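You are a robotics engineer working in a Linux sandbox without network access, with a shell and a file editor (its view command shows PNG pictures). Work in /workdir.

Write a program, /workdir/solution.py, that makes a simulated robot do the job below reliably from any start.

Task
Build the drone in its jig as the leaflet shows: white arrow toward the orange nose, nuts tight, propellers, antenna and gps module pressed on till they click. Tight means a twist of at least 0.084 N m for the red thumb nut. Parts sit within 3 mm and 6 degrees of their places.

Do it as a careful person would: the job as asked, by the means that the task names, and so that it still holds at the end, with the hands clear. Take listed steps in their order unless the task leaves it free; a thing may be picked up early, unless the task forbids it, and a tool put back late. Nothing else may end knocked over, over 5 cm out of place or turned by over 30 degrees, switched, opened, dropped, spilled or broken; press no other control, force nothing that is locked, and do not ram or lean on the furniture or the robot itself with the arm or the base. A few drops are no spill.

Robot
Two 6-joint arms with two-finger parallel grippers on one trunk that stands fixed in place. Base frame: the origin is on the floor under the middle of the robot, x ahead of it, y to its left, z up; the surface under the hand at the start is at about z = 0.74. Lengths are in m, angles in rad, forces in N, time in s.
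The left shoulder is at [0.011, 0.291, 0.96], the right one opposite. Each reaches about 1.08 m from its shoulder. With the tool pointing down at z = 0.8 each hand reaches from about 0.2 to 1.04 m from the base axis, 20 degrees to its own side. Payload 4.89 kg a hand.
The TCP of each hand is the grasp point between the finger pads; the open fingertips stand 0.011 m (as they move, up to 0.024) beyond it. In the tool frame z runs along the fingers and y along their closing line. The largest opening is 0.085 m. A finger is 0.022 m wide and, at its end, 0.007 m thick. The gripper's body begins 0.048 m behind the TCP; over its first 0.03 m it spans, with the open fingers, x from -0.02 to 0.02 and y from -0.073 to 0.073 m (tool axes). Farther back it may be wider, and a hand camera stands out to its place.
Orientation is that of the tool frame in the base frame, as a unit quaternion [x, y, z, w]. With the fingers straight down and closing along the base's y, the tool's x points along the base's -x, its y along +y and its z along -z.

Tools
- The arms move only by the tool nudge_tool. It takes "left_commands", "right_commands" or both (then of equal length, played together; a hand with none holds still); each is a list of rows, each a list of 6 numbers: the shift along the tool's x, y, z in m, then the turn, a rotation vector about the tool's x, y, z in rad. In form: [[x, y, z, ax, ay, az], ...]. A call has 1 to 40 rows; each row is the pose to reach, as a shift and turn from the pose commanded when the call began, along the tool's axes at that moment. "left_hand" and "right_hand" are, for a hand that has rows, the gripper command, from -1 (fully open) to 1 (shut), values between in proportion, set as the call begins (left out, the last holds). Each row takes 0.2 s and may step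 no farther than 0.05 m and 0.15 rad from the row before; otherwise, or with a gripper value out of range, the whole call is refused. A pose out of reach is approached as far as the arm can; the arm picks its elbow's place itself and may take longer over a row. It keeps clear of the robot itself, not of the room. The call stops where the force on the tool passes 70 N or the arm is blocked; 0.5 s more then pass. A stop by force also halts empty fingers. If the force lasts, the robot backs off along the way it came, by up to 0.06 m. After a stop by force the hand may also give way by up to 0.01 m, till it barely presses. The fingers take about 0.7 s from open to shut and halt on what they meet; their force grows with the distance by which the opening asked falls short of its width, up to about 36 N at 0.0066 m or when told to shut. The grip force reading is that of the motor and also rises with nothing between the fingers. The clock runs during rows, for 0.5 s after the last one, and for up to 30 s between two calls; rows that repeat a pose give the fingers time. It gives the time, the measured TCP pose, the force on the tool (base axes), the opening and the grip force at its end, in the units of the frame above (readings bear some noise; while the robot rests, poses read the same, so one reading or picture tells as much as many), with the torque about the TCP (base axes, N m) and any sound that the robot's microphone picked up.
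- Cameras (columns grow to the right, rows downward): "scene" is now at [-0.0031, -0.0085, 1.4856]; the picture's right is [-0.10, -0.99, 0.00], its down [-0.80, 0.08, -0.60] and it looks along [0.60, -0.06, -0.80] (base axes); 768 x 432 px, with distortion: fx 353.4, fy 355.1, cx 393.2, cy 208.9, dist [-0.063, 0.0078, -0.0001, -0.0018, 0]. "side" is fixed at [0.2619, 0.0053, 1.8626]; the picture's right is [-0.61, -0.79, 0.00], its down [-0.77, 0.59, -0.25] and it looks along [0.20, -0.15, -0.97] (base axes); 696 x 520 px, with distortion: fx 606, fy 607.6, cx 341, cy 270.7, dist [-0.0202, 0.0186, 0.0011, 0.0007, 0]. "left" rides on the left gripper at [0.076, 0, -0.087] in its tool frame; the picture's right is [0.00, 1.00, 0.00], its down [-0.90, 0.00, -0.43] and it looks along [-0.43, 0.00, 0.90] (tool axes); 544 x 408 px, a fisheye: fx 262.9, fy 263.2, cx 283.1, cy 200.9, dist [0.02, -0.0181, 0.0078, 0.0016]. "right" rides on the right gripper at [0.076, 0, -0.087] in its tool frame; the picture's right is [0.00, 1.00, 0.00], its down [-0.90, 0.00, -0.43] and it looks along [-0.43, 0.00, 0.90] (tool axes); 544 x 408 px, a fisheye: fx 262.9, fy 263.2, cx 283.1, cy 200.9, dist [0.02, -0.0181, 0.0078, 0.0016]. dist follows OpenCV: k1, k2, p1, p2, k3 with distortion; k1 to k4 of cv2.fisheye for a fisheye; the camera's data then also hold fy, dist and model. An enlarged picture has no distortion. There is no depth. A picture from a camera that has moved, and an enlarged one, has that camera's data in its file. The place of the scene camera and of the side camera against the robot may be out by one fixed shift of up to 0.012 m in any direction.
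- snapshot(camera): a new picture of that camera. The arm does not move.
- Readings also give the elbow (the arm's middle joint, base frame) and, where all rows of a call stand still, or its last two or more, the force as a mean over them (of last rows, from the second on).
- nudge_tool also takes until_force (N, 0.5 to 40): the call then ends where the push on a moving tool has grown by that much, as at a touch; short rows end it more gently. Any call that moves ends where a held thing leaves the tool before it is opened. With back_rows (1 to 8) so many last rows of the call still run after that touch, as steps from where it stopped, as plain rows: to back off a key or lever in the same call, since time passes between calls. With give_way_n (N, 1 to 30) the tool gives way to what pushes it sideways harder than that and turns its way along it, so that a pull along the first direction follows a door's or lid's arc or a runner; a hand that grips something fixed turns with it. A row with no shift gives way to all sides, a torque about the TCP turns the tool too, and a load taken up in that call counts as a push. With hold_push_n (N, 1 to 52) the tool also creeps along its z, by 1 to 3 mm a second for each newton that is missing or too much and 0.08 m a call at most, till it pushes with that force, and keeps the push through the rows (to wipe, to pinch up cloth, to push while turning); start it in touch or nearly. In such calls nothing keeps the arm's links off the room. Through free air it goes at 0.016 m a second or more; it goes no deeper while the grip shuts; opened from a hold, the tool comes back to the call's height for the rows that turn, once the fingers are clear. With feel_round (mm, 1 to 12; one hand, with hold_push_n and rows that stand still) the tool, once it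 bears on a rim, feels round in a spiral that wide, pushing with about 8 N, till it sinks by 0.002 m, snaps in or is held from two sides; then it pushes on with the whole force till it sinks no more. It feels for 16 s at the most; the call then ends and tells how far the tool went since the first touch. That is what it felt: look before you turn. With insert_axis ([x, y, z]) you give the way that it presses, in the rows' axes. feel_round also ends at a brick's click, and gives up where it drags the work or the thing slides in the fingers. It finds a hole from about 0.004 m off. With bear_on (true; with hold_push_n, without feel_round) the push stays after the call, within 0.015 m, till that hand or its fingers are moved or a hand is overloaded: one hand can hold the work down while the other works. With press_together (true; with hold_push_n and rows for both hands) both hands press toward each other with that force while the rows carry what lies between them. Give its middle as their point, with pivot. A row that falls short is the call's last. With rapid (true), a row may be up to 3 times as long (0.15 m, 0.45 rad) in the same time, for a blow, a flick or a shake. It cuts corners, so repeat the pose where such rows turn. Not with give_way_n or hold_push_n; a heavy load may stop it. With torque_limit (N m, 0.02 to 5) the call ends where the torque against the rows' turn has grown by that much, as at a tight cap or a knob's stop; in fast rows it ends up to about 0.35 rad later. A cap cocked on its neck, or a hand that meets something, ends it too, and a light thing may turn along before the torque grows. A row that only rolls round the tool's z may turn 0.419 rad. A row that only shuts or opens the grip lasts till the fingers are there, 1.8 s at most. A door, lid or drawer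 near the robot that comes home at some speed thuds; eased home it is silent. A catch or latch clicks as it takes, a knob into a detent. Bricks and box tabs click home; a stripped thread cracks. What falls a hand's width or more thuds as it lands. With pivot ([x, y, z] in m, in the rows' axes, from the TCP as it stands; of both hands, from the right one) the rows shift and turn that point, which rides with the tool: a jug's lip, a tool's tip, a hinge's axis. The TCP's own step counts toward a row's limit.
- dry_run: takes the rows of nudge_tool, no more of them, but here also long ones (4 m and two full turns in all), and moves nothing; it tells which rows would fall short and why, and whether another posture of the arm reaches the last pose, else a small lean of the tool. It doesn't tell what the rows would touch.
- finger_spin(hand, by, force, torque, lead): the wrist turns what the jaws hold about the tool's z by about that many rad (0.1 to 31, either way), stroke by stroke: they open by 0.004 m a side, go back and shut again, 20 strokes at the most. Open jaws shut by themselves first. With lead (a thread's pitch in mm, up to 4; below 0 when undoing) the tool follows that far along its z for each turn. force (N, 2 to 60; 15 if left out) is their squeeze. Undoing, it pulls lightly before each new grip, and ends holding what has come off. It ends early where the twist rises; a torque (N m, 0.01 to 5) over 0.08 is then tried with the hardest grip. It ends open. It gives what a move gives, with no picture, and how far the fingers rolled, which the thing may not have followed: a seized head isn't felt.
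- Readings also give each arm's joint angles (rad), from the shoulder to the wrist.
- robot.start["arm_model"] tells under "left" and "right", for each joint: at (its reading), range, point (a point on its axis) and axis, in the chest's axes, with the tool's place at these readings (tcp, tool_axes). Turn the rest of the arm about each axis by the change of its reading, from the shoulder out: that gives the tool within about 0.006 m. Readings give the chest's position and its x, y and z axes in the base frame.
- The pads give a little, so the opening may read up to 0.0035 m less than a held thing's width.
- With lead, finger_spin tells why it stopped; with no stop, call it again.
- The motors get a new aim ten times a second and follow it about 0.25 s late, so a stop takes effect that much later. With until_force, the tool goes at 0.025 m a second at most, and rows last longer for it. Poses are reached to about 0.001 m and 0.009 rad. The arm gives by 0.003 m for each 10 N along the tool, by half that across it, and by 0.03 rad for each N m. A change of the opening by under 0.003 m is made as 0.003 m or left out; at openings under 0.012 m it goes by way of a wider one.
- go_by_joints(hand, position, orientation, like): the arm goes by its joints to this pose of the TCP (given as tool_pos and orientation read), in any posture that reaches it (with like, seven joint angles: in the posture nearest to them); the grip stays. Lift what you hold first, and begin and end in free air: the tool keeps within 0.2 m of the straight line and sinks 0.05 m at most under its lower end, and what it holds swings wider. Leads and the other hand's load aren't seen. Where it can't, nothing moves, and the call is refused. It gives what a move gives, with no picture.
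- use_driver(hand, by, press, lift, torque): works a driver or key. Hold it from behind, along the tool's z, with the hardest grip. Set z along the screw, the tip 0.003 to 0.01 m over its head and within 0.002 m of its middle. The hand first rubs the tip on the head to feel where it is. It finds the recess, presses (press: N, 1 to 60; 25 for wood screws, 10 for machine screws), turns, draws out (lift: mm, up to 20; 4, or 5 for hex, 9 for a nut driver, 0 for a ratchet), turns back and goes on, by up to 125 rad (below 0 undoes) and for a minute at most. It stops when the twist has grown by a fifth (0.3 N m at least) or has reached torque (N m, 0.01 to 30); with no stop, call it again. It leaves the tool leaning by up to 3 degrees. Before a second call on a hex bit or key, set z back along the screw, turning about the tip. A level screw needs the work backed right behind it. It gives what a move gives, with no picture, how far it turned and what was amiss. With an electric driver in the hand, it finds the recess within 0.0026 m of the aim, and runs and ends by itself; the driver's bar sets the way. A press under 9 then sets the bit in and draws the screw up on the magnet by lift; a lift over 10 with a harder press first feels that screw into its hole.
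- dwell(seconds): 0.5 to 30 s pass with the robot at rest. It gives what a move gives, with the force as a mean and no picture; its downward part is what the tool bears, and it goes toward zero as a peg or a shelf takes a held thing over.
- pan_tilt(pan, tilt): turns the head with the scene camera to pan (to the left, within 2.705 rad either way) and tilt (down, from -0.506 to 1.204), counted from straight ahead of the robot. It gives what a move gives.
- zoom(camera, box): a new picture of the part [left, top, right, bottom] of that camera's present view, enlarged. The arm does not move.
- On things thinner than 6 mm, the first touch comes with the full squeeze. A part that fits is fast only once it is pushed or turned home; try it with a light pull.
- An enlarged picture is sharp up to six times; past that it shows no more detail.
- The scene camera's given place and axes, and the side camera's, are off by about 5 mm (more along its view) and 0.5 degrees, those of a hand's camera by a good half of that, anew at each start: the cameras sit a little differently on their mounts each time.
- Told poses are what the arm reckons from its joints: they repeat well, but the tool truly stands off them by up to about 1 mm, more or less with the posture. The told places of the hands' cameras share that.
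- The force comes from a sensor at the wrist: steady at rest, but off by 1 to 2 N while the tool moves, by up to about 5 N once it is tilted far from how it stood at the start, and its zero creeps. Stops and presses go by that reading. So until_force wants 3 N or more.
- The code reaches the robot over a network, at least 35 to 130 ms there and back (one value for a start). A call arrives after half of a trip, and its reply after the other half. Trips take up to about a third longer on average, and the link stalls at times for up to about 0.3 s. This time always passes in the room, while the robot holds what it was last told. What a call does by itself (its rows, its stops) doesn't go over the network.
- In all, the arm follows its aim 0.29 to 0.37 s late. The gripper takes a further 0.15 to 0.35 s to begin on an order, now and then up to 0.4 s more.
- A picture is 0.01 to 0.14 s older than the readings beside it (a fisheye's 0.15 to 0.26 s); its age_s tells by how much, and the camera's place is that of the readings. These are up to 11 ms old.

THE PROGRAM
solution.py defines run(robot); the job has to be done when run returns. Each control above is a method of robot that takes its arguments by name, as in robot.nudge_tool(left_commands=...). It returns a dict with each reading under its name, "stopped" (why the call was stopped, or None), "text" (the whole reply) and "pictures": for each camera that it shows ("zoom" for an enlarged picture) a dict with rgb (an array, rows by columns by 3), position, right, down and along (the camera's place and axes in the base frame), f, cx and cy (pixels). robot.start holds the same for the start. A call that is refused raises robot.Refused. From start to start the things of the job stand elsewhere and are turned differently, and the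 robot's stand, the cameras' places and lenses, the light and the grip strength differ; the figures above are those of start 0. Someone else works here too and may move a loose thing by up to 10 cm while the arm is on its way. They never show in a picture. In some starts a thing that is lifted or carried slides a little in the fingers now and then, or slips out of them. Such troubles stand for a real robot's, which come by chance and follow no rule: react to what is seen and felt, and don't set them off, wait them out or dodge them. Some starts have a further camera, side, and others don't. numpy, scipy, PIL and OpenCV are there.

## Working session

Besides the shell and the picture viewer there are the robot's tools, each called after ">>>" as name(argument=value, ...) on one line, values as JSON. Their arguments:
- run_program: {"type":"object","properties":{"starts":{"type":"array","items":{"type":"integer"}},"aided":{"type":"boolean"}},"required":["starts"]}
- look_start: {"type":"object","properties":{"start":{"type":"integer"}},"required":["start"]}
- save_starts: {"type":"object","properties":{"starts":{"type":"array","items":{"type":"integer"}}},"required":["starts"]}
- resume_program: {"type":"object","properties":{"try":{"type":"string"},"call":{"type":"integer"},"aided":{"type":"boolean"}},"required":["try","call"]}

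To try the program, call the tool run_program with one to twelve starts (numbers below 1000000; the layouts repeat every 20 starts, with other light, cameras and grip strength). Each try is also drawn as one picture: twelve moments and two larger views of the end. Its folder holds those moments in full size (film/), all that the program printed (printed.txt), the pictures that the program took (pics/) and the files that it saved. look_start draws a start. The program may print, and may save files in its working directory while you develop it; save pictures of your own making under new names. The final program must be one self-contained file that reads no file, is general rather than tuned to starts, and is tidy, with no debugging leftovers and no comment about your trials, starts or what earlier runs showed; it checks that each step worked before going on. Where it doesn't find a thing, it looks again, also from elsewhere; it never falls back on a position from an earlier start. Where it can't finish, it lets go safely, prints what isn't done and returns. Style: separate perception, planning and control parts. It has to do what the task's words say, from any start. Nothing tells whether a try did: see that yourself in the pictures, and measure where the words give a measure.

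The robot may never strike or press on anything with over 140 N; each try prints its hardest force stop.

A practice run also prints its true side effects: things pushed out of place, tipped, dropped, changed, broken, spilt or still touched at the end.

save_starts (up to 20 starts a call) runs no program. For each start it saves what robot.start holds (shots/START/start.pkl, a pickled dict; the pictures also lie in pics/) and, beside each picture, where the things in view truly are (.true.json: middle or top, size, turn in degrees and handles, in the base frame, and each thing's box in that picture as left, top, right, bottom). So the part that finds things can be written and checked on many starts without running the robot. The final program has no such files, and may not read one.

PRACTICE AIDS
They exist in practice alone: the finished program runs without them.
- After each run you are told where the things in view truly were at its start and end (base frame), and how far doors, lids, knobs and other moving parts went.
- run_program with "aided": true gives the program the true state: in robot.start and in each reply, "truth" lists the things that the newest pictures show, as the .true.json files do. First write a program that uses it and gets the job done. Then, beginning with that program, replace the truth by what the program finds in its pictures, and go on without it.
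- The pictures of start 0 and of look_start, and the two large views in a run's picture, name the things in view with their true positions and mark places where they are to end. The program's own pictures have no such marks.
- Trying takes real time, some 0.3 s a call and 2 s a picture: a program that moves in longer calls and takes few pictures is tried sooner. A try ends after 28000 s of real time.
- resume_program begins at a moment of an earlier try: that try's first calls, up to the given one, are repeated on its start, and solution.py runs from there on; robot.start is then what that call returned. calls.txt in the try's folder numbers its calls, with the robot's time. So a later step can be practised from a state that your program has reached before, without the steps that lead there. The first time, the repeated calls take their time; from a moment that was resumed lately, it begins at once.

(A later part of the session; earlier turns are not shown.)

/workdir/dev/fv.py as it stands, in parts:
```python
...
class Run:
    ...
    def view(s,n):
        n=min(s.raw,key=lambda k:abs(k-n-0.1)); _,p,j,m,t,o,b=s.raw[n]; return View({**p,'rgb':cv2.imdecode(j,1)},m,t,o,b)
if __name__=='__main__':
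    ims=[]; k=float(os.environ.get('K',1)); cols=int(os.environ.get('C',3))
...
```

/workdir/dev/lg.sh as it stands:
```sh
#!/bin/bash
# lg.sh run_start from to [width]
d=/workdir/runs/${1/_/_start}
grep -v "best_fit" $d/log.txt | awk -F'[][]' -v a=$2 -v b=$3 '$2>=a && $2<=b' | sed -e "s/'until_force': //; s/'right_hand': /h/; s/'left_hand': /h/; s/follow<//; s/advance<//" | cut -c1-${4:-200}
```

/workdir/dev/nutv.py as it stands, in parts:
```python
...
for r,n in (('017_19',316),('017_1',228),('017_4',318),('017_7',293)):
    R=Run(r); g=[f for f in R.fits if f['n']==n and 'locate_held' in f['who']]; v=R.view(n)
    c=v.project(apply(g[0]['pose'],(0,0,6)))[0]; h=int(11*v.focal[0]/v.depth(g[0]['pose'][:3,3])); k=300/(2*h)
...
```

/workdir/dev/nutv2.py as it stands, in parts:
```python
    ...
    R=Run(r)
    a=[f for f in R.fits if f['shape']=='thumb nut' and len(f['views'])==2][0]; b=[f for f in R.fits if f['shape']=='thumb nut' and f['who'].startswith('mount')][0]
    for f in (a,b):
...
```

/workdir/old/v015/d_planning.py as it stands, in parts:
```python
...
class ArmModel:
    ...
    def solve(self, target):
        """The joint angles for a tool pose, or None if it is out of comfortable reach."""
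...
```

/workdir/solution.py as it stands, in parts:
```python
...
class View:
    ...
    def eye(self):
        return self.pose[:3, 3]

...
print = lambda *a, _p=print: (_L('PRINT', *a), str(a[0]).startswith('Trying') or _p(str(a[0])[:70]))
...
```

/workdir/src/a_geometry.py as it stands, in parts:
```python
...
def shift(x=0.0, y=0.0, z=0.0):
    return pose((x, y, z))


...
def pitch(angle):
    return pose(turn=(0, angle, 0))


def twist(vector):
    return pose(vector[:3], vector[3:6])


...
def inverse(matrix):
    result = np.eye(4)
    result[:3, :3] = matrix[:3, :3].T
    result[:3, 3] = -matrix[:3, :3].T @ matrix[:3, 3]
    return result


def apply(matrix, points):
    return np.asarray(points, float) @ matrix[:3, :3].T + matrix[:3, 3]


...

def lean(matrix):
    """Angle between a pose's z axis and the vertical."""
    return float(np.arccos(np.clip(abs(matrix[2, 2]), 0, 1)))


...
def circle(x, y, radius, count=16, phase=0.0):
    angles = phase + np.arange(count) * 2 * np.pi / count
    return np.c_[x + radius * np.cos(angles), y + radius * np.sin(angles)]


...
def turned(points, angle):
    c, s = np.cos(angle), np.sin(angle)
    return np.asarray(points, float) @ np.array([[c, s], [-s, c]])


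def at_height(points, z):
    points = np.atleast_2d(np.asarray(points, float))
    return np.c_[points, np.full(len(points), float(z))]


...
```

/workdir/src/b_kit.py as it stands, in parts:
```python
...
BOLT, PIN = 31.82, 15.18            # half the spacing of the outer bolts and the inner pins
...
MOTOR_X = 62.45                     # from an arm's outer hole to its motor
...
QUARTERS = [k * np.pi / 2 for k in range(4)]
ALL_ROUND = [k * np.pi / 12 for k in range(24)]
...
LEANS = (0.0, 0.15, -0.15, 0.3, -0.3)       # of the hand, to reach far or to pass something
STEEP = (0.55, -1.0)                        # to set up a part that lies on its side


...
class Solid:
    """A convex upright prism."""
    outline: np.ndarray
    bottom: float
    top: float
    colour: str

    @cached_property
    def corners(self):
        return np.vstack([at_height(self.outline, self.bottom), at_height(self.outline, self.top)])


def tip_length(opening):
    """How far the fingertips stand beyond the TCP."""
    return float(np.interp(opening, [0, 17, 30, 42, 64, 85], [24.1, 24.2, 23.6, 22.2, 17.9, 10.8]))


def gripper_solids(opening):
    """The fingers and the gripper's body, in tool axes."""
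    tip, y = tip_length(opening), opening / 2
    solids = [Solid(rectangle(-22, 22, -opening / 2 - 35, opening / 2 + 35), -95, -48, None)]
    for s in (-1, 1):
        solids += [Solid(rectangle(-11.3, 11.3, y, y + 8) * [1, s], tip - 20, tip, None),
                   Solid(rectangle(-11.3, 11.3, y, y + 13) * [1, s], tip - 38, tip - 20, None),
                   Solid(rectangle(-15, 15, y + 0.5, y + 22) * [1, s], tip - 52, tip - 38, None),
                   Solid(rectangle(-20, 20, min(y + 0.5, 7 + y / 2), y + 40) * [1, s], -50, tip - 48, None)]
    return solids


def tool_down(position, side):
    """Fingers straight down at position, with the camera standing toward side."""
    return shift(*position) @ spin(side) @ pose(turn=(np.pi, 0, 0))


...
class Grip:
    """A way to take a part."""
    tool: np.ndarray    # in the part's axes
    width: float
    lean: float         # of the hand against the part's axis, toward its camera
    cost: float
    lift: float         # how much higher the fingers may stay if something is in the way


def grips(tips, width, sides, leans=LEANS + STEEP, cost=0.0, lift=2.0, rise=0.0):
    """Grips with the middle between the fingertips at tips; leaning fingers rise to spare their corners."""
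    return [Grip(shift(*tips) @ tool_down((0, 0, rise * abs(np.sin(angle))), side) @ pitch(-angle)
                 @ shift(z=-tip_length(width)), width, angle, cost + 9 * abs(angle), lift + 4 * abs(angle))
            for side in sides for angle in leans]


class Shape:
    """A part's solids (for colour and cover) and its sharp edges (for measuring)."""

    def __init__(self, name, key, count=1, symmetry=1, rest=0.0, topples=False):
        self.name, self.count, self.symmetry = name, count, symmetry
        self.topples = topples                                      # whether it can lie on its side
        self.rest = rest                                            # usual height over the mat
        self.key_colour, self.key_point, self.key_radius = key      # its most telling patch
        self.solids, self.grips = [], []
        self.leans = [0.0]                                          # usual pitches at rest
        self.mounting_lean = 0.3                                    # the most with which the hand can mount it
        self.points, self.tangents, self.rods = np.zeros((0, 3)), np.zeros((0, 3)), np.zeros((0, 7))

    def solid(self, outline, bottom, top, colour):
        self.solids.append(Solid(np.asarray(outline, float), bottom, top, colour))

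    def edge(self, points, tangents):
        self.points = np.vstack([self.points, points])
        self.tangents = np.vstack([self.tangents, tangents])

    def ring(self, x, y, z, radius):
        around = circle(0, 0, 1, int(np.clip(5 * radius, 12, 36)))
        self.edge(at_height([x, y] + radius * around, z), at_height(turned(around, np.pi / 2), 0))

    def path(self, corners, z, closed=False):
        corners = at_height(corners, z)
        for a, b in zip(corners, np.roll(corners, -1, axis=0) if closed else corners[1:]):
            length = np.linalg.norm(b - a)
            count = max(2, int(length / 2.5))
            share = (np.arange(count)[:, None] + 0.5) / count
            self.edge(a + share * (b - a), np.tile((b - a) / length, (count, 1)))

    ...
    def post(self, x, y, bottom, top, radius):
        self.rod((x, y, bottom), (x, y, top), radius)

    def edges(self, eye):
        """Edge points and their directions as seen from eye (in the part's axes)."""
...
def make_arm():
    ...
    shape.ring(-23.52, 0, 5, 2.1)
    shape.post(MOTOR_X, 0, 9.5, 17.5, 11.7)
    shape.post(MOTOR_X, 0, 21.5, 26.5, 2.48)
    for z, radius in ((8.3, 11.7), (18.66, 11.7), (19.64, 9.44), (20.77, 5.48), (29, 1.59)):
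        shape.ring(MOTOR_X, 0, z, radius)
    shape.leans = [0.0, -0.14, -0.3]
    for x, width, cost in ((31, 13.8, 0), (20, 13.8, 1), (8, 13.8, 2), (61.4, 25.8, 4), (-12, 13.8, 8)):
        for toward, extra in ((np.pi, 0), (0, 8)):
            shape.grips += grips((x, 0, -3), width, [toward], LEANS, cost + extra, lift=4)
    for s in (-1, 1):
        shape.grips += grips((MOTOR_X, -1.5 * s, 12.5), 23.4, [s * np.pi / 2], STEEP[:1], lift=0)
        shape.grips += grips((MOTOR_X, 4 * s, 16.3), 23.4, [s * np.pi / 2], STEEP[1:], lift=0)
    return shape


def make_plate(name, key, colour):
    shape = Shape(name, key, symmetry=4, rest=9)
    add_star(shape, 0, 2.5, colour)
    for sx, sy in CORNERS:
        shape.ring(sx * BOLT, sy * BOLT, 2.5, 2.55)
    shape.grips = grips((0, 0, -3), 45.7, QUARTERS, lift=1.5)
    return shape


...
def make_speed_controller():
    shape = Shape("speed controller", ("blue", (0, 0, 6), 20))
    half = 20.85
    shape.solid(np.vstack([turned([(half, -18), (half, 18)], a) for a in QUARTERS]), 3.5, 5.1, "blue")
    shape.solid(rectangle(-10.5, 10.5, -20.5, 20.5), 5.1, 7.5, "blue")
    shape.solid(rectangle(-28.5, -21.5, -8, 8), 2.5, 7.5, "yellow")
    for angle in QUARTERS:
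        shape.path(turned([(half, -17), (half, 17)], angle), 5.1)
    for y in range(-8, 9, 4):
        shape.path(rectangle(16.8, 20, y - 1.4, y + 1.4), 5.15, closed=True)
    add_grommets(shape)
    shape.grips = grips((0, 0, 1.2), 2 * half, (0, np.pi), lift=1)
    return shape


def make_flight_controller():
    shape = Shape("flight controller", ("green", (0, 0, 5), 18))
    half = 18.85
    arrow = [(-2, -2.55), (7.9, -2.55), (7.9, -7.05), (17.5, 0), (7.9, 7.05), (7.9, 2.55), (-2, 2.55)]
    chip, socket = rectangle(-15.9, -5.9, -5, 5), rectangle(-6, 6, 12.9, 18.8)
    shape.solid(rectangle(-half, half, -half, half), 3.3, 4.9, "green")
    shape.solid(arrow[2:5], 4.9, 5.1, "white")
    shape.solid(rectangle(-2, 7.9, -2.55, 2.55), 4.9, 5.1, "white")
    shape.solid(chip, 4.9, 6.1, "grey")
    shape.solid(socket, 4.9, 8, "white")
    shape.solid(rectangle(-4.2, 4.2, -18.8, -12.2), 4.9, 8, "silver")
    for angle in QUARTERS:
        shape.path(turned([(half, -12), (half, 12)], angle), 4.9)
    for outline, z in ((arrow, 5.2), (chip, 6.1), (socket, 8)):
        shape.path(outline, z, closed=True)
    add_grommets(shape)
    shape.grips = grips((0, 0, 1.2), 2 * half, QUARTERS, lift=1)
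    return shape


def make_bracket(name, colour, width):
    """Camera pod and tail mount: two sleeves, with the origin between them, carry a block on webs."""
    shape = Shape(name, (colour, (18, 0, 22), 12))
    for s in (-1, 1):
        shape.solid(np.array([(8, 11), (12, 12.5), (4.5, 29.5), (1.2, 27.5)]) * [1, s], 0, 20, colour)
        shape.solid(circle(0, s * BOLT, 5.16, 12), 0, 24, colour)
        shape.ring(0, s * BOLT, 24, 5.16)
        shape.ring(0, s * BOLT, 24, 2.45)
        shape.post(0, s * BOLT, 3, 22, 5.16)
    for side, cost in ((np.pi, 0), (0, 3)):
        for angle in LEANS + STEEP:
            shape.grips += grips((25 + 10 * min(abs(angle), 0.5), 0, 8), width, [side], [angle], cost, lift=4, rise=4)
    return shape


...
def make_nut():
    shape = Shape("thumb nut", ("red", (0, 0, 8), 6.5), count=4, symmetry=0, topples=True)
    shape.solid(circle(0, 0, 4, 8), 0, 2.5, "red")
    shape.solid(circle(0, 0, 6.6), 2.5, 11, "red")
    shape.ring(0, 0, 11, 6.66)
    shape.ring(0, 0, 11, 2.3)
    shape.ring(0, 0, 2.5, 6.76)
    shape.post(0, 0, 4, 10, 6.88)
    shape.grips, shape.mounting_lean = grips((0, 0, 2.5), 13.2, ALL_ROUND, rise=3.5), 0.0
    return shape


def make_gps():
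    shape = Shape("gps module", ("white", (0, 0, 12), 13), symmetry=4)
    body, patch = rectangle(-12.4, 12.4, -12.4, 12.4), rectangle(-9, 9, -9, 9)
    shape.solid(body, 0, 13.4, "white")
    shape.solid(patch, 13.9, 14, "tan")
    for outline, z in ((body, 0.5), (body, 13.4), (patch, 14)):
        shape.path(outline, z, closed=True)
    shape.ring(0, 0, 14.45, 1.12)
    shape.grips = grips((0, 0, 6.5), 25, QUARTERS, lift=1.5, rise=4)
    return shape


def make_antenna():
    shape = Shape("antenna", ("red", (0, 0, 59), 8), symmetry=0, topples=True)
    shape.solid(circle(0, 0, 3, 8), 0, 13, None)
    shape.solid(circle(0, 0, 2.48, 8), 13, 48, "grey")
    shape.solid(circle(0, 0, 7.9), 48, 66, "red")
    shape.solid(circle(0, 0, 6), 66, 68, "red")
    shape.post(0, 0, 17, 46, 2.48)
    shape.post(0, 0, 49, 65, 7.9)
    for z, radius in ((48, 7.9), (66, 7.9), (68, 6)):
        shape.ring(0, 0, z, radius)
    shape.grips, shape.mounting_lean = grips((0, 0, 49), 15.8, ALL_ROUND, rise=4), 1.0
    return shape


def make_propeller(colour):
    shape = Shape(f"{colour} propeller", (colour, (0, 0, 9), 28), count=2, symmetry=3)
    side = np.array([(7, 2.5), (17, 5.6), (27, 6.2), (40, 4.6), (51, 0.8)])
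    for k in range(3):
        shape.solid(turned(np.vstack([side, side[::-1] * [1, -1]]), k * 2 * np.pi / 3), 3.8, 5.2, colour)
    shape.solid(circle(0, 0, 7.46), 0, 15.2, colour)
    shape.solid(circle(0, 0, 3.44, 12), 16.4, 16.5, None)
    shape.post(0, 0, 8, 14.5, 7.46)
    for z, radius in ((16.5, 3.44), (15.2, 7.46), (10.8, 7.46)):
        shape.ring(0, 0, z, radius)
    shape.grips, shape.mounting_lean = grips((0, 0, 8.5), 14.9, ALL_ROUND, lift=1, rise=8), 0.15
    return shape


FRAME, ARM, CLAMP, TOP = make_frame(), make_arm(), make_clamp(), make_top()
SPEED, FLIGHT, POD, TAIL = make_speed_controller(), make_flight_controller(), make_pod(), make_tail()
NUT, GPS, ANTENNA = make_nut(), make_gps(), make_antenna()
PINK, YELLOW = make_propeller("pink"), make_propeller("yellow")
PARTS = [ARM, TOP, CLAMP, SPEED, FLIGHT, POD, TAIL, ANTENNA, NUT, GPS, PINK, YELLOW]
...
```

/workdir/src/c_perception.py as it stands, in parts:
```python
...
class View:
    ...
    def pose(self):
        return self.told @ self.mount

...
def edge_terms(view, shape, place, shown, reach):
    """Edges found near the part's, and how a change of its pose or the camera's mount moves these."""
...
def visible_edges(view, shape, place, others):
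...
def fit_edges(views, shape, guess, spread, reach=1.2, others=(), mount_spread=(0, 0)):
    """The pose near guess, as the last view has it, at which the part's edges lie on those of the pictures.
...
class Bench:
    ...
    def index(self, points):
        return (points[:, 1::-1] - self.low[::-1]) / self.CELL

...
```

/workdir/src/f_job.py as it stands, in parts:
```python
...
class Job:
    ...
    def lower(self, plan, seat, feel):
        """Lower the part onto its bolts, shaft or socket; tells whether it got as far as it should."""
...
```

View /tmp/a.png

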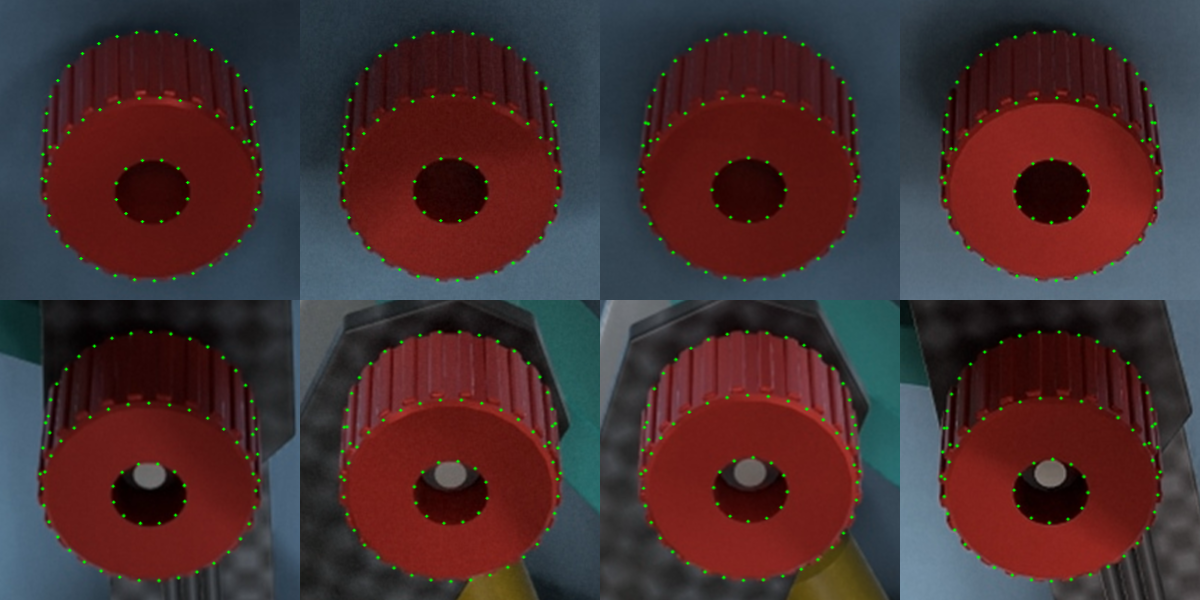

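```bash
cd /workdir/dev; cat > dims.py <<'EOF'
from fv import *
def fitdims(D,model,x0,widths=(0.5,0.35,0.25,0.2,0.15,0.15),sig=1.0):
    """D: [view, pose, others, spread6]"""
    x0=np.array(x0,float); x=x0.copy(); n=len(x); poses=[d[1] for d in D]; acc=[np.zeros(6) for d in D]
    for width in widths:
        H=np.eye(n)/sig**2; g=-(x-x0)/sig**2; sup=[]; s=model(x); ms=[model(x+0.01*np.eye(n)[j]) for j in range(n)]
        for i,(v,_,oth,sp) in enumerate(D):
            place=poses[i]; sh=visible_edges(v,s,place,oth)
            if sh.sum()<10: continue
            off,st,sl=edge_terms(v,s,place,sh,width); eye=apply(inverse(place),v.eye); P0=s.edges(eye)[0][sh]
            J=np.array([((m.edges(eye)[0][sh]-P0)*sl[:,:3]).sum(1)/0.01 for m in ms]).T
            A=np.c_[sl[:,:6],J]; ch=np.zeros(6); pr=np.diag(np.array(sp)**-2.)
            for _ in range(4):
                b=st*np.exp(-.5*((off-(sl[:,:6]@ch)[:,None])/width)**2); b/=b.sum(1,keepdims=True)+3
                ch=np.linalg.solve((sl[:,:6].T*b.sum(1))@sl[:,:6]/.09+pr,sl[:,:6].T@(b*off).sum(1)/.09-pr@acc[i])
            N=(A.T*b.sum(1))@A/.09; N[:6,:6]+=pr; q=A.T@(b*off).sum(1)/.09; q[:6]-=pr@acc[i]
            K=N[6:,:6]@np.linalg.inv(N[:6,:6]); H+=N[6:,6:]-K@N[:6,6:]; g+=q[6:]-K@q[:6]; acc[i]=acc[i]+ch
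            poses[i]=place@shift(*s.middle)@twist(ch)@shift(*-s.middle); sup.append(b.sum(1).mean())
        x=x+np.linalg.solve(H,g)
    print('support',np.mean(sup).round(3),x.round(2),np.sqrt(np.diag(np.linalg.inv(H))).round(2)); return x
if __name__=='__main__':
    A,B=[],[]
    for r in (1,2,3,5,7,8,10,11,19):
        R=Run(f'017_{r}'); seen=set()
        for f in R.fits:
            if f['shape']!='thumb nut' or f['n'] in seen or lean(f['pose'])>0.03: continue
            if len(f['views'])==2 and f['support']>.7: seen.add(f['n']); T=f['pose'].copy(); T[2,3]=750 if T[2,3]>745 else 740; A.append([R.view(f['views'][-1]),T,f['others'],(1,1,.3,.002,.002,1e-4)])
            if f['who'].startswith('locate_held'): seen.add(f['n']); B.append([R.view(f['n']),f['pose'],[],(1,1,.3,.002,.002,1e-4)])
    def model(x):
        s=Shape('n',('red',(0,0,8),6.5)); s.solids=[Solid(circle(0,0,4,8),0,2.5,'red'),Solid(circle(0,0,6.3),2.8,11,'red')]
        s.edge(at_height(circle(0,0,x[0],33),x[1]),at_height(turned(circle(0,0,1,33),np.pi/2),0)); s.edge(at_height(circle(0,0,x[2],12),11),at_height(turned(circle(0,0,1,12),np.pi/2),0))
        s.edge(at_height(circle(0,0,x[3],33),x[4]),at_height(turned(circle(0,0,1,33),np.pi/2),0)); s.post(0,0,4,10,x[5]); s.__dict__['middle']=np.array([0,0,5.5]); return s
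    for D in (A,B):
        print(len(D))
        for x0 in ([6.66,11,2.3,6.76,2.5,6.88],[6.3,11,2.3,6.76,2.5,6.88]): fitdims(D,model,x0)
EOF
python3 dims.py
```

```text
42
support 0.867 [ 6.91 10.21  2.29  6.85  2.65  6.9 ] [0.01 0.04 0.01 0.02 0.06 0.02]
support 0.868 [ 6.9  10.22  2.29  6.86  2.66  6.89] [0.01 0.04 0.01 0.02 0.06 0.02]
68
support 0.778 [ 6.42 11.04  2.28  6.48  1.85  6.13] [0.01 0.03 0.01 0.02 0.05 0.02]
support 0.778 [ 6.42 11.04  2.28  6.49  1.86  6.13] [0.01 0.03 0.01 0.02 0.05 0.02]
```

```bash
cd /workdir/dev; cat > nut3.py <<'EOF'
from fv import *
A,B,C=[],[],[]
for r in (1,2,3,4,5,7,8,10,11,19):
    R=Run(f'017_{r}'); seen=set()
    for f in R.fits:
        if f['shape']!='thumb nut' or f['n'] in seen or lean(f['guess'])>0.03: continue
        if len(f['views'])==2 and f['support']>.7: seen.add(f['n']); A.append(([R.view(k) for k in f['views']],f))
        if f['who'].startswith('locate_held'): seen.add(f['n']); B.append(([R.view(f['n'])],f))
        if f['who'].startswith('mount'): seen.add(f['n']); C.append(([R.view(f['n'])],f))
def model(x):
    s=Shape('n',('red',(0,0,8),6.5)); s.solids=[Solid(circle(0,0,4,8),0,2.5,'red'),Solid(circle(0,0,x[6]),2.5,11,'red')]
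    s.ring(0,0,x[1],x[0]); s.ring(0,0,11,x[2]); s.ring(0,0,x[4],x[3]); 
    if x[5]: s.post(0,0,4,10,x[5])
    return s
for x in ([6.66,11,2.3,6.76,2.5,6.88,6.6],[6.5,10.9,2.29,6.76,2.5,6.88,6.5],[6.45,11,2.29,6.7,2.3,6.88,6.4],[6.45,11,2.29,6.7,2.3,0,6.4],[6.55,10.85,2.29,6.7,2.3,0,6.5]):
    s=model(x); o=[]
    for D in (A,B,C):
        F=[fit_edges(v,s,f['guess'],f['spread'],f['reach'],f['others']) for v,f in D]
        o.append(np.percentile([g.support for g in F],[0,10,50]).round(2).tolist())
        if D is B:
            G=[fit_edges(v,s,g.pose,(1.5,1.5,.08,1e-4),1.2) for (v,f),g in zip(D,F)]
            o.append(('gain',np.percentile([h.support-g.support for g,h in zip(F,G)],[50,90]).round(2).tolist(),'dz',np.mean([h.pose[2,3]-g.pose[2,3] for g,h in zip(F,G)]).round(2)))
    print(x,o)
EOF
python3 nut3.py
```

```text
[6.66, 11, 2.3, 6.76, 2.5, 6.88, 6.6] [[0.77, 0.81, 0.86], [0.49, 0.63, 0.75], ('gain', [0.07, 0.19], 'dz', np.float64(-0.58)), [0.83, 0.88, 0.93]]
[6.5, 10.9, 2.29, 6.76, 2.5, 6.88, 6.5] [[0.67, 0.71, 0.8], [0.67, 0.75, 0.8], ('gain', [0.03, 0.08], 'dz', np.float64(0.08)), [0.79, 0.86, 0.9]]
[6.45, 11, 2.29, 6.7, 2.3, 6.88, 6.4] [[0.62, 0.66, 0.75], [0.69, 0.73, 0.82], ('gain', [0.02, 0.1], 'dz', np.float64(-0.06)), [0.76, 0.81, 0.89]]
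[6.45, 11, 2.29, 6.7, 2.3, 0, 6.4] [[0.59, 0.65, 0.75], [0.7, 0.75, 0.84], ('gain', [0.03, 0.11], 'dz', np.float64(-0.06)), [0.75, 0.82, 0.88]]
[6.55, 10.85, 2.29, 6.7, 2.3, 0, 6.5] [[0.66, 0.74, 0.82], [0.69, 0.75, 0.82], ('gain', [0.04, 0.12], 'dz', np.float64(-0.15)), [0.81, 0.84, 0.91]]
```

```bash
cd /workdir; grep -h "roll<" runs/017_start*/log.txt | grep -c . ; grep "roll<" runs/017_start*/log.txt | grep STOP | cut -c1-260 | head; grep -h "roll<screw_down.*0.741" runs/017_start*/log.txt | sed 's/.* w//' | cut -c1-4 | sort | uniq -c | tr '\n' ' '; dev/lg.sh 017_1 224 250 170; cat build.py
```

```text
564
runs/017_start5/log.txt:[276] t500 r roll<screw_down r18 {'right_hand': 0.741} -> (674.4,46.7,821.7 y-165.4 l1.1) F[0.5, 0.3, 0.1] w12.5 STOP row 12 (right hand): the held thing left the tool
      1 10.5       1 12.2      23 12.3     114 12.4      90 12.5       9 12.8       2 13.2       1 13.3 [224] t338 r take r1  -> (792.5,-129.3,779.1 y135.0 l0.1) F[-2.0, -0.6, 1.4] w22.7 
[225] t340 r set_fingers<take r1 {h1.0} -> (792.6,-128.8,779.2 y135.0 l0.1) F[-0.5, 0.8, -0.1] w12.4 
[225]    plan right mount at [0.0, 0.0, 2.5] side 135 lean 0.0 lift 0.0 cost 1.9 item (793.2,-129.0,750.0 y0.0 l0.2)
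[226] t341 r bring r3  -> (793.0,-128.7,801.4 y135.0 l0.1) F[-0.3, 0.3, -1.1] w12.4 
[227] t345 r travel r13  -> (825.4,-36.9,838.8 y-165.3 l0.4) F[0.2, -0.4, -0.3] w12.4 
[228]    fit locate_held<line_up thumb nut v[228] (826.3,-35.5,809.4 y59.7 l0.3) s0.58/57 d(1.12 0.19 -0.20 | 0.1 0.1 0.0)
[228]    fit line_up<bring base plate v[228] (794.2,-68.2,749.7 y179.7 l0.1) s0.66/494 d(-0.14 -0.34 -0.33 | 0.1 -0.0 -0.1)
[229] t346 r line_up r3  -> (822.7,-37.6,838.9 y-165.2 l3.6) F[-0.2, -0.1, -1.0] w12.4 
[230]    fit locate_held<line_up thumb nut v[230] (825.9,-36.6,808.5 y59.7 l0.4) s0.88/56 d(-0.02 -0.29 -0.08 | 0.0 0.0 0.0)
[230]    fit line_up<bring base plate v[230] (794.3,-68.2,749.6 y179.7 l0.1) s0.68/464 d(-0.25 -0.29 -0.38 | 0.1 -0.0 -0.1)
[231] t349 r lower r8 {4} -> (822.8,-37.5,831.2 y-165.2 l3.6) F[-0.3, 0.1, -2.9] w12.4 STOP row 8 (right hand): touch
[232] t351 r lower r6 {4} -> (823.1,-38.0,829.6 y-165.2 l3.6) F[0.1, 0.1, 0.9] w12.4 STOP row 6 (right hand): touch
[232]    lower thumb nut True gap 2.7
[233] t353 r roll<screw_down r7 {'hold_push_n': 3} -> (824.7,-36.6,830.2 y34.8 l3.8) F[5.8, 3.4, 4.3] w12.4 
[234] t358 r roll<screw_down r18 {h0.506} -> (823.1,-37.6,827.7 y1.4 l3.4) F[0.1, -0.5, -0.3] w21.6 
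[235] t363 r roll<screw_down r18 {h0.741} -> (823.4,-37.7,827.5 y34.6 l3.6) F[3.0, 1.4, 0.2] w12.4 
[236] t368 r roll<screw_down r18 {h0.506} -> (823.2,-38.1,827.0 y1.4 l3.2) F[-0.2, 0.0, -0.4] w21.3 
[237] t372 r roll<screw_down r18 {h0.741} -> (823.6,-37.6,827.1 y34.4 l3.7) F[3.4, 0.4, 0.4] w12.4 
[238] t377 r roll<screw_down r18 {h0.506} -> (823.2,-37.7,826.6 y1.6 l3.2) F[-0.1, 0.4, 0.2] w21.3 
[239] t382 r roll<screw_down r18 {h0.741} -> (823.7,-37.6,826.4 y34.4 l3.4) F[3.3, 1.2, -0.1] w12.4 
[240] t387 r roll<screw_down r18 {h0.506} -> (823.3,-38.0,826.1 y1.5 l3.3) F[0.2, 0.5, 0.1] w21.3 
[241] t392 r roll<screw_down r18 {h0.741} -> (823.8,-37.5,825.7 y34.2 l3.6) F[2.7, 0.7, 1.2] w12.4 
[242] t396 r roll<screw_down r18 {h0.506} -> (822.8,-37.9,825.8 y1.5 l3.2) F[0.6, -0.1, 0.0] w21.3 
[243] t401 r roll<screw_down r18 {h0.741} -> (824.2,-37.5,825.1 y34.5 l3.6) F[2.4, 1.7, 1.0] w12.4 
[244] t406 r roll<screw_down r18 {h0.506} -> (822.9,-37.7,824.5 y1.6 l3.2) F[-0.4, 0.6, -0.1] w21.3 
[245] t410 r roll<screw_down r18 {h0.741} -> (823.5,-37.5,824.3 y34.5 l3.8) F[3.0, 0.5, 0.0] w12.4 
[246] t414 r roll<screw_down r11 {h0.506} -> (823.4,-37.5,824.3 y-162.0 l3.4) F[0.6, 0.4, -0.2] w21.3 
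[247] t441 r spin<tighten r0 {'by': 12, 'force': 20, 'torque': 0.14, 'lead': 0.7} -> (824.7,-37.7,824.4 y-131.5 l3.3) F[-0.3, 0.2, -0.1] w20.5 STOP the twist at the wrist
[247]    TEXT fingers rolled: 3.543
[248] t453 r spin<tighten r0 {'by': 12, 'force': 20, 'torque': 0.14, 'lead': 0.7} -> (824.9,-37.9,824.5 y-136.7 l3.0) F[-0.3, 0.9, -0.4] w19.7 STOP the twist at the wrist
[248]    TEXT fingers rolled: 0.017
[249] t454 r let_go r3  -> (823.7,-37.8,847.6 y-136.7 l3.0) F[0.3, 0.3, -0.9] w19.7 
[250]    fit mount<fill_one thumb nut v[250] (825.7,-36.7,795.8 y59.7 l0.1) s0.90/70 d(-0.51 0.37 -0.75 | -0.1 0.0 -0.0)
[250] === thumb nut right at (644.5,-278.7,750.0 y0.0 l0.0) cost 2.1 cpu 21 real 2206
import glob,sys
# python3 build.py [final | key=value ...]
final=sys.argv[1:]==['final']
s=''.join(open(f).read() for f in sorted(glob.glob('/workdir/src/[a-y]_*.py')))
if not final:
    s+=open('/workdir/src/z_debug.py').read().replace('#OPT#','_OPT.update(%r)'%dict(a.split('=') for a in sys.argv[1:]))
compile(s,'solution.py','exec')
open('/workdir/solution.py','w').write(s); print(len(s.split('\n')),'lines')
```

```bash
cd /workdir; mkdir -p old/v017 && cp src/*.py old/v017/
python3 - <<'EOF'
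import re
def sub(path, old, new, count=1):
    s=open(path).read()
    assert s.count(old)>=1, (path, old[:60])
    assert count!=1 or s.count(old)==1, ('many', path, old[:60])
    open(path,'w').write(s.replace(old,new))
A='src/a_geometry.py'; B='src/b_kit.py'
sub(A,'''def lean(matrix):
    """Angle between a pose's z axis and the vertical."""
    return float(np.arccos(np.clip(abs(matrix[2, 2]), 0, 1)))
''','''def tilt(matrix):
    """Angle by which a part's z axis is off the upward direction."""
    return float(np.arccos(np.clip(matrix[2, 2], -1, 1)))


def lean(matrix):
    """Angle by which a tool's z axis is off the downward direction."""
    return np.pi - tilt(matrix)
''')
sub(A,"return np.c_[points, np.full(len(points), float(z))]","return np.c_[points, np.zeros(len(points)) + z]")

sub(B,'''STEEP = (0.55, -1.0)                        # to set up a part that lies on its side
''','''STEEP = (0.55, -1.0)                        # the most that the hand can lean close to the mat
''')
sub(B,'''    """A convex upright prism."""
    outline: np.ndarray
    bottom: float
    top: float
    colour: str
''','''    """A convex upright prism; with a bottom and a top for each corner, a warped sheet."""
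    outline: np.ndarray
    bottom: float
    top: float
    colour: str
''')
sub(B,'''    lift: float         # how much higher the fingers may stay if something is in the way


def grips(tips, width, sides, leans=LEANS + STEEP, cost=0.0, lift=2.0, rise=0.0):''','''    lift: float         # how much higher the fingers may stay if something is in the way
    mounts: bool = True     # whether the part can be mounted in this grip, or only be put aside


def grips(tips, width, sides, leans=LEANS, cost=0.0, lift=2.0, rise=0.0):''')
sub(B,'''            for side in sides for angle in leans]


class Shape:''','''            for side in sides for angle in leans]


def pinches(middle, width, sides, cost=0.0):
    """Grips from above, from below and from between, for a part that has fallen over."""
    return [Grip(shift(*middle) @ tool_down((0, 0, 0), side) @ pitch(-angle) @ shift(z=4 - tip_length(width)), width,
                 angle, cost + 3 + 9 * abs(angle) + 25 * abs(angle - np.clip(angle, *sorted(STEEP))), 5, mounts=False)
            for side in sides for angle in np.arange(-12, 13) / 4]


class Shape:''')
sub(B,'''        self.mounting_lean = 0.3                                    # the most with which the hand can mount it
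''','')
sub(B,'''        self.topples = topples                                      # whether it can lie on its side''','''        self.topples = topples                                      # whether a light knock lays it on its side''')
sub(B,'''    for s in (-1, 1):
        shape.grips += grips((MOTOR_X, -1.5 * s, 12.5), 23.4, [s * np.pi / 2], STEEP[:1], lift=0)
        shape.grips += grips((MOTOR_X, 4 * s, 16.3), 23.4, [s * np.pi / 2], STEEP[1:], lift=0)
    return shape''','''    for z in (15.5, 18):
        shape.grips += pinches((MOTOR_X, 0, z), 23.4, ALL_ROUND[::3])
    shape.grips += pinches((31, 0, 2.5), 13.8, (0, np.pi))
    return shape''')
sub(B,"shape.grips += grips((x, 0, -3), width, [toward], LEANS, cost + extra, lift=4)","shape.grips += grips((x, 0, -3), width, [toward], cost=cost + extra, lift=4)")
sub(B,'''    shape.grips = grips((0, 0, -3), 45.7, QUARTERS, lift=1.5)
''','''    shape.grips = grips((0, 0, -4.5), 45.7, QUARTERS, lift=3)
    for angle in ALL_ROUND[3::6]:
        shape.grips += pinches((*turned((42, 0), angle), 1), 16, (angle, angle + np.pi), cost=4)
''')
sub(B,"shape.grips = grips((0, 0, 1.2), 2 * half, (0, np.pi), lift=1)","shape.grips = grips((0, 0, 1.2), 2 * half, (0, np.pi), lift=1) + pinches((0, 0, 5), 2 * half, (0, np.pi))")
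sub(B,"shape.grips = grips((0, 0, 1.2), 2 * half, QUARTERS, lift=1)","shape.grips = grips((0, 0, 1.2), 2 * half, QUARTERS, lift=1) + pinches((0, 0, 5), 2 * half, QUARTERS)")
sub(B,'''        for angle in LEANS + STEEP:
            shape.grips += grips((25 + 10 * min(abs(angle), 0.5), 0, 8), width, [side], [angle], cost, lift=4, rise=4)
''','''        for angle in LEANS:
            shape.grips += grips((25 + 10 * abs(angle), 0, 8), width, [side], [angle], cost, lift=4, rise=4)
    for z in (6, 16):
        shape.grips += pinches((26, 0, z), width, (0, np.pi))
    for s in (-1, 1):
        shape.grips += pinches((0, s * (BOLT + 7), 14), 10.3, (np.pi / 2, -np.pi / 2), cost=8)
''')
sub(B,'''    shape.solid(circle(0, 0, 6.6), 2.5, 11, "red")
    shape.ring(0, 0, 11, 6.66)
    shape.ring(0, 0, 11, 2.3)
    shape.ring(0, 0, 2.5, 6.76)
    shape.post(0, 0, 4, 10, 6.88)
    shape.grips, shape.mounting_lean = grips((0, 0, 2.5), 13.2, ALL_ROUND, rise=3.5), 0.0
''','''    shape.solid(circle(0, 0, 6.5), 2.5, 11, "red")
    for z, radius in ((11, 2.29), (10.85, 6.55), (2.4, 6.75), (0, 4), (0, 2.29)):
        shape.ring(0, 0, z, radius)
    shape.post(0, 0, 4, 10, 6.88)
    shape.grips = grips((0, 0, 2.5), 13.2, ALL_ROUND, leans=[0.0]) + pinches((0, 0, 8), 13.2, ALL_ROUND)
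''')
sub(B,"shape.grips = grips((0, 0, 6.5), 25, QUARTERS, lift=1.5, rise=4)","shape.grips = grips((0, 0, 6.5), 25, QUARTERS, lift=1.5, rise=4) + pinches((0, 0, 9), 25, QUARTERS)")
sub(B,'''    shape.grips, shape.mounting_lean = grips((0, 0, 49), 15.8, ALL_ROUND, rise=4), 1.0
''','''    shape.grips = grips((0, 0, 49), 15.8, ALL_ROUND, LEANS + STEEP, rise=4) + pinches((0, 0, 57), 15.8, ALL_ROUND)
''')
s=open(B).read()
a=s.index('def make_propeller'); b=s.index('FRAME, ARM, CLAMP, TOP =')
s=s[:a]+'''def make_propeller(colour, handedness):
    shape = Shape(f"{colour} propeller", (colour, (0, 0, 9), 28), count=2, symmetry=3)
    along = (8.5, 13, 19, 26, 34, 42, 47, 50)
    rims = [(np.c_[along, handedness * np.array(across)], np.array(z)) for across, z in (
        ((3.55, 4.66, 5.75, 6.0, 5.3, 3.85, 2.33, 0.55), (6.1, 7.05, 7.55, 7.3, 6.75, 6.13, 5.7, 5.25)),
        ((-2.9, -4.36, -5.85, -6.1, -5.6, -4.75, -3.76, -2.57), (2.6, 1.9, 1.4, 1.75, 2.5, 3.33, 3.9, 4.35)))]
    blade, heights = (np.concatenate([upper, lower[::-1]]) for upper, lower in zip(*rims))
    shape.grips = grips((0, 0, 8.5), 14.9, ALL_ROUND, LEANS[:3], lift=1, rise=8) + pinches((0, 0, 13), 14.9, ALL_ROUND)
    for angle in ALL_ROUND[::8]:
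        shape.solid(turned(blade * (1, 0.6), angle), 3.8, 5.2, colour)
        shape.solid(turned(blade, angle), heights, heights, colour)
        for rim, z in rims:
            shape.path(turned(rim, angle), z)
        shape.grips += pinches((*turned((27, 0), angle), 4.5), 12.2, (angle, angle + np.pi), cost=8)
    shape.solid(circle(0, 0, 7.46), 0, 15.2, colour)
    shape.solid(circle(0, 0, 3.44, 12), 16.4, 16.5, None)
    shape.post(0, 0, 8, 14.5, 7.46)
    for z, radius in ((16.5, 3.44), (15.2, 7.46), (10.8, 7.46), (0, 7.46)):
        shape.ring(0, 0, z, radius)
    return shape


'''+s[b:]
s=s.replace('make_propeller("pink"), make_propeller("yellow")','make_propeller("pink", 1), make_propeller("yellow", -1)')
open(B,'w').write(s)
EOF
grep -n "lean(" src/*.py dev/*.py | grep -v "^dev/\(d[0-9]\|t[0-9]\)" | cut -c1-140
```

```text
src/a_geometry.py:73:def lean(matrix):
src/d_planning.py:42:        if spare < 16 or abs(roll) > MOST_ROLL or height < MAT_Z + 125 or lean(tool) > 1.15:
src/d_planning.py:44:        return 60 / spare + 0.4 * abs(roll) + 4 * lean(tool) ** 2
src/z_debug.py:11:def _show(T): return f"({T[0,3]:.1f},{T[1,3]:.1f},{T[2,3]:.1f} y{np.degrees(heading(T)):.1f} l{np.degrees(lean(T)):.1f})"
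dev/blade.py:21:            if f['support']>0.8 and lean(f['pose'])<0.05: out.append([R.view(f['views'][-1]),f['pose'],f['others'],f['shape'
dev/calx.py:22:        rows.append([wrap(np.degrees(heading(fit.pose))-180,360),np.degrees(lean(fit.pose)),fit.support,*et,*np.degrees(er)])
dev/dims.py:26:            if f['shape']!='thumb nut' or f['n'] in seen or lean(f['pose'])>0.03: continue
dev/gps2.py:11:            print(n,k,p[:2].round(),f'up {u[0]:.2f} s{fu.support:.2f}/{fu.seen} tip {t[0]:.2f} l{np.degrees(lean(t[1])):.0f} 
dev/lib.py:20:def show(T): return f"({T[0,3]:.2f},{T[1,3]:.2f},{T[2,3]:.2f} yaw {np.degrees(heading(T)):.2f} lean {np.degrees(lean(T)):.2f})
dev/nut3.py:6:        if f['shape']!='thumb nut' or f['n'] in seen or lean(f['guess'])>0.03: continue
dev/stock.py:14:        out.append(f"{it.shape.name[:2]}{l*100:.0f}"+(f"(l{np.degrees(lean(it.pose)):.0f})" if lean(it.pose)>0.2 else '')+(f
```

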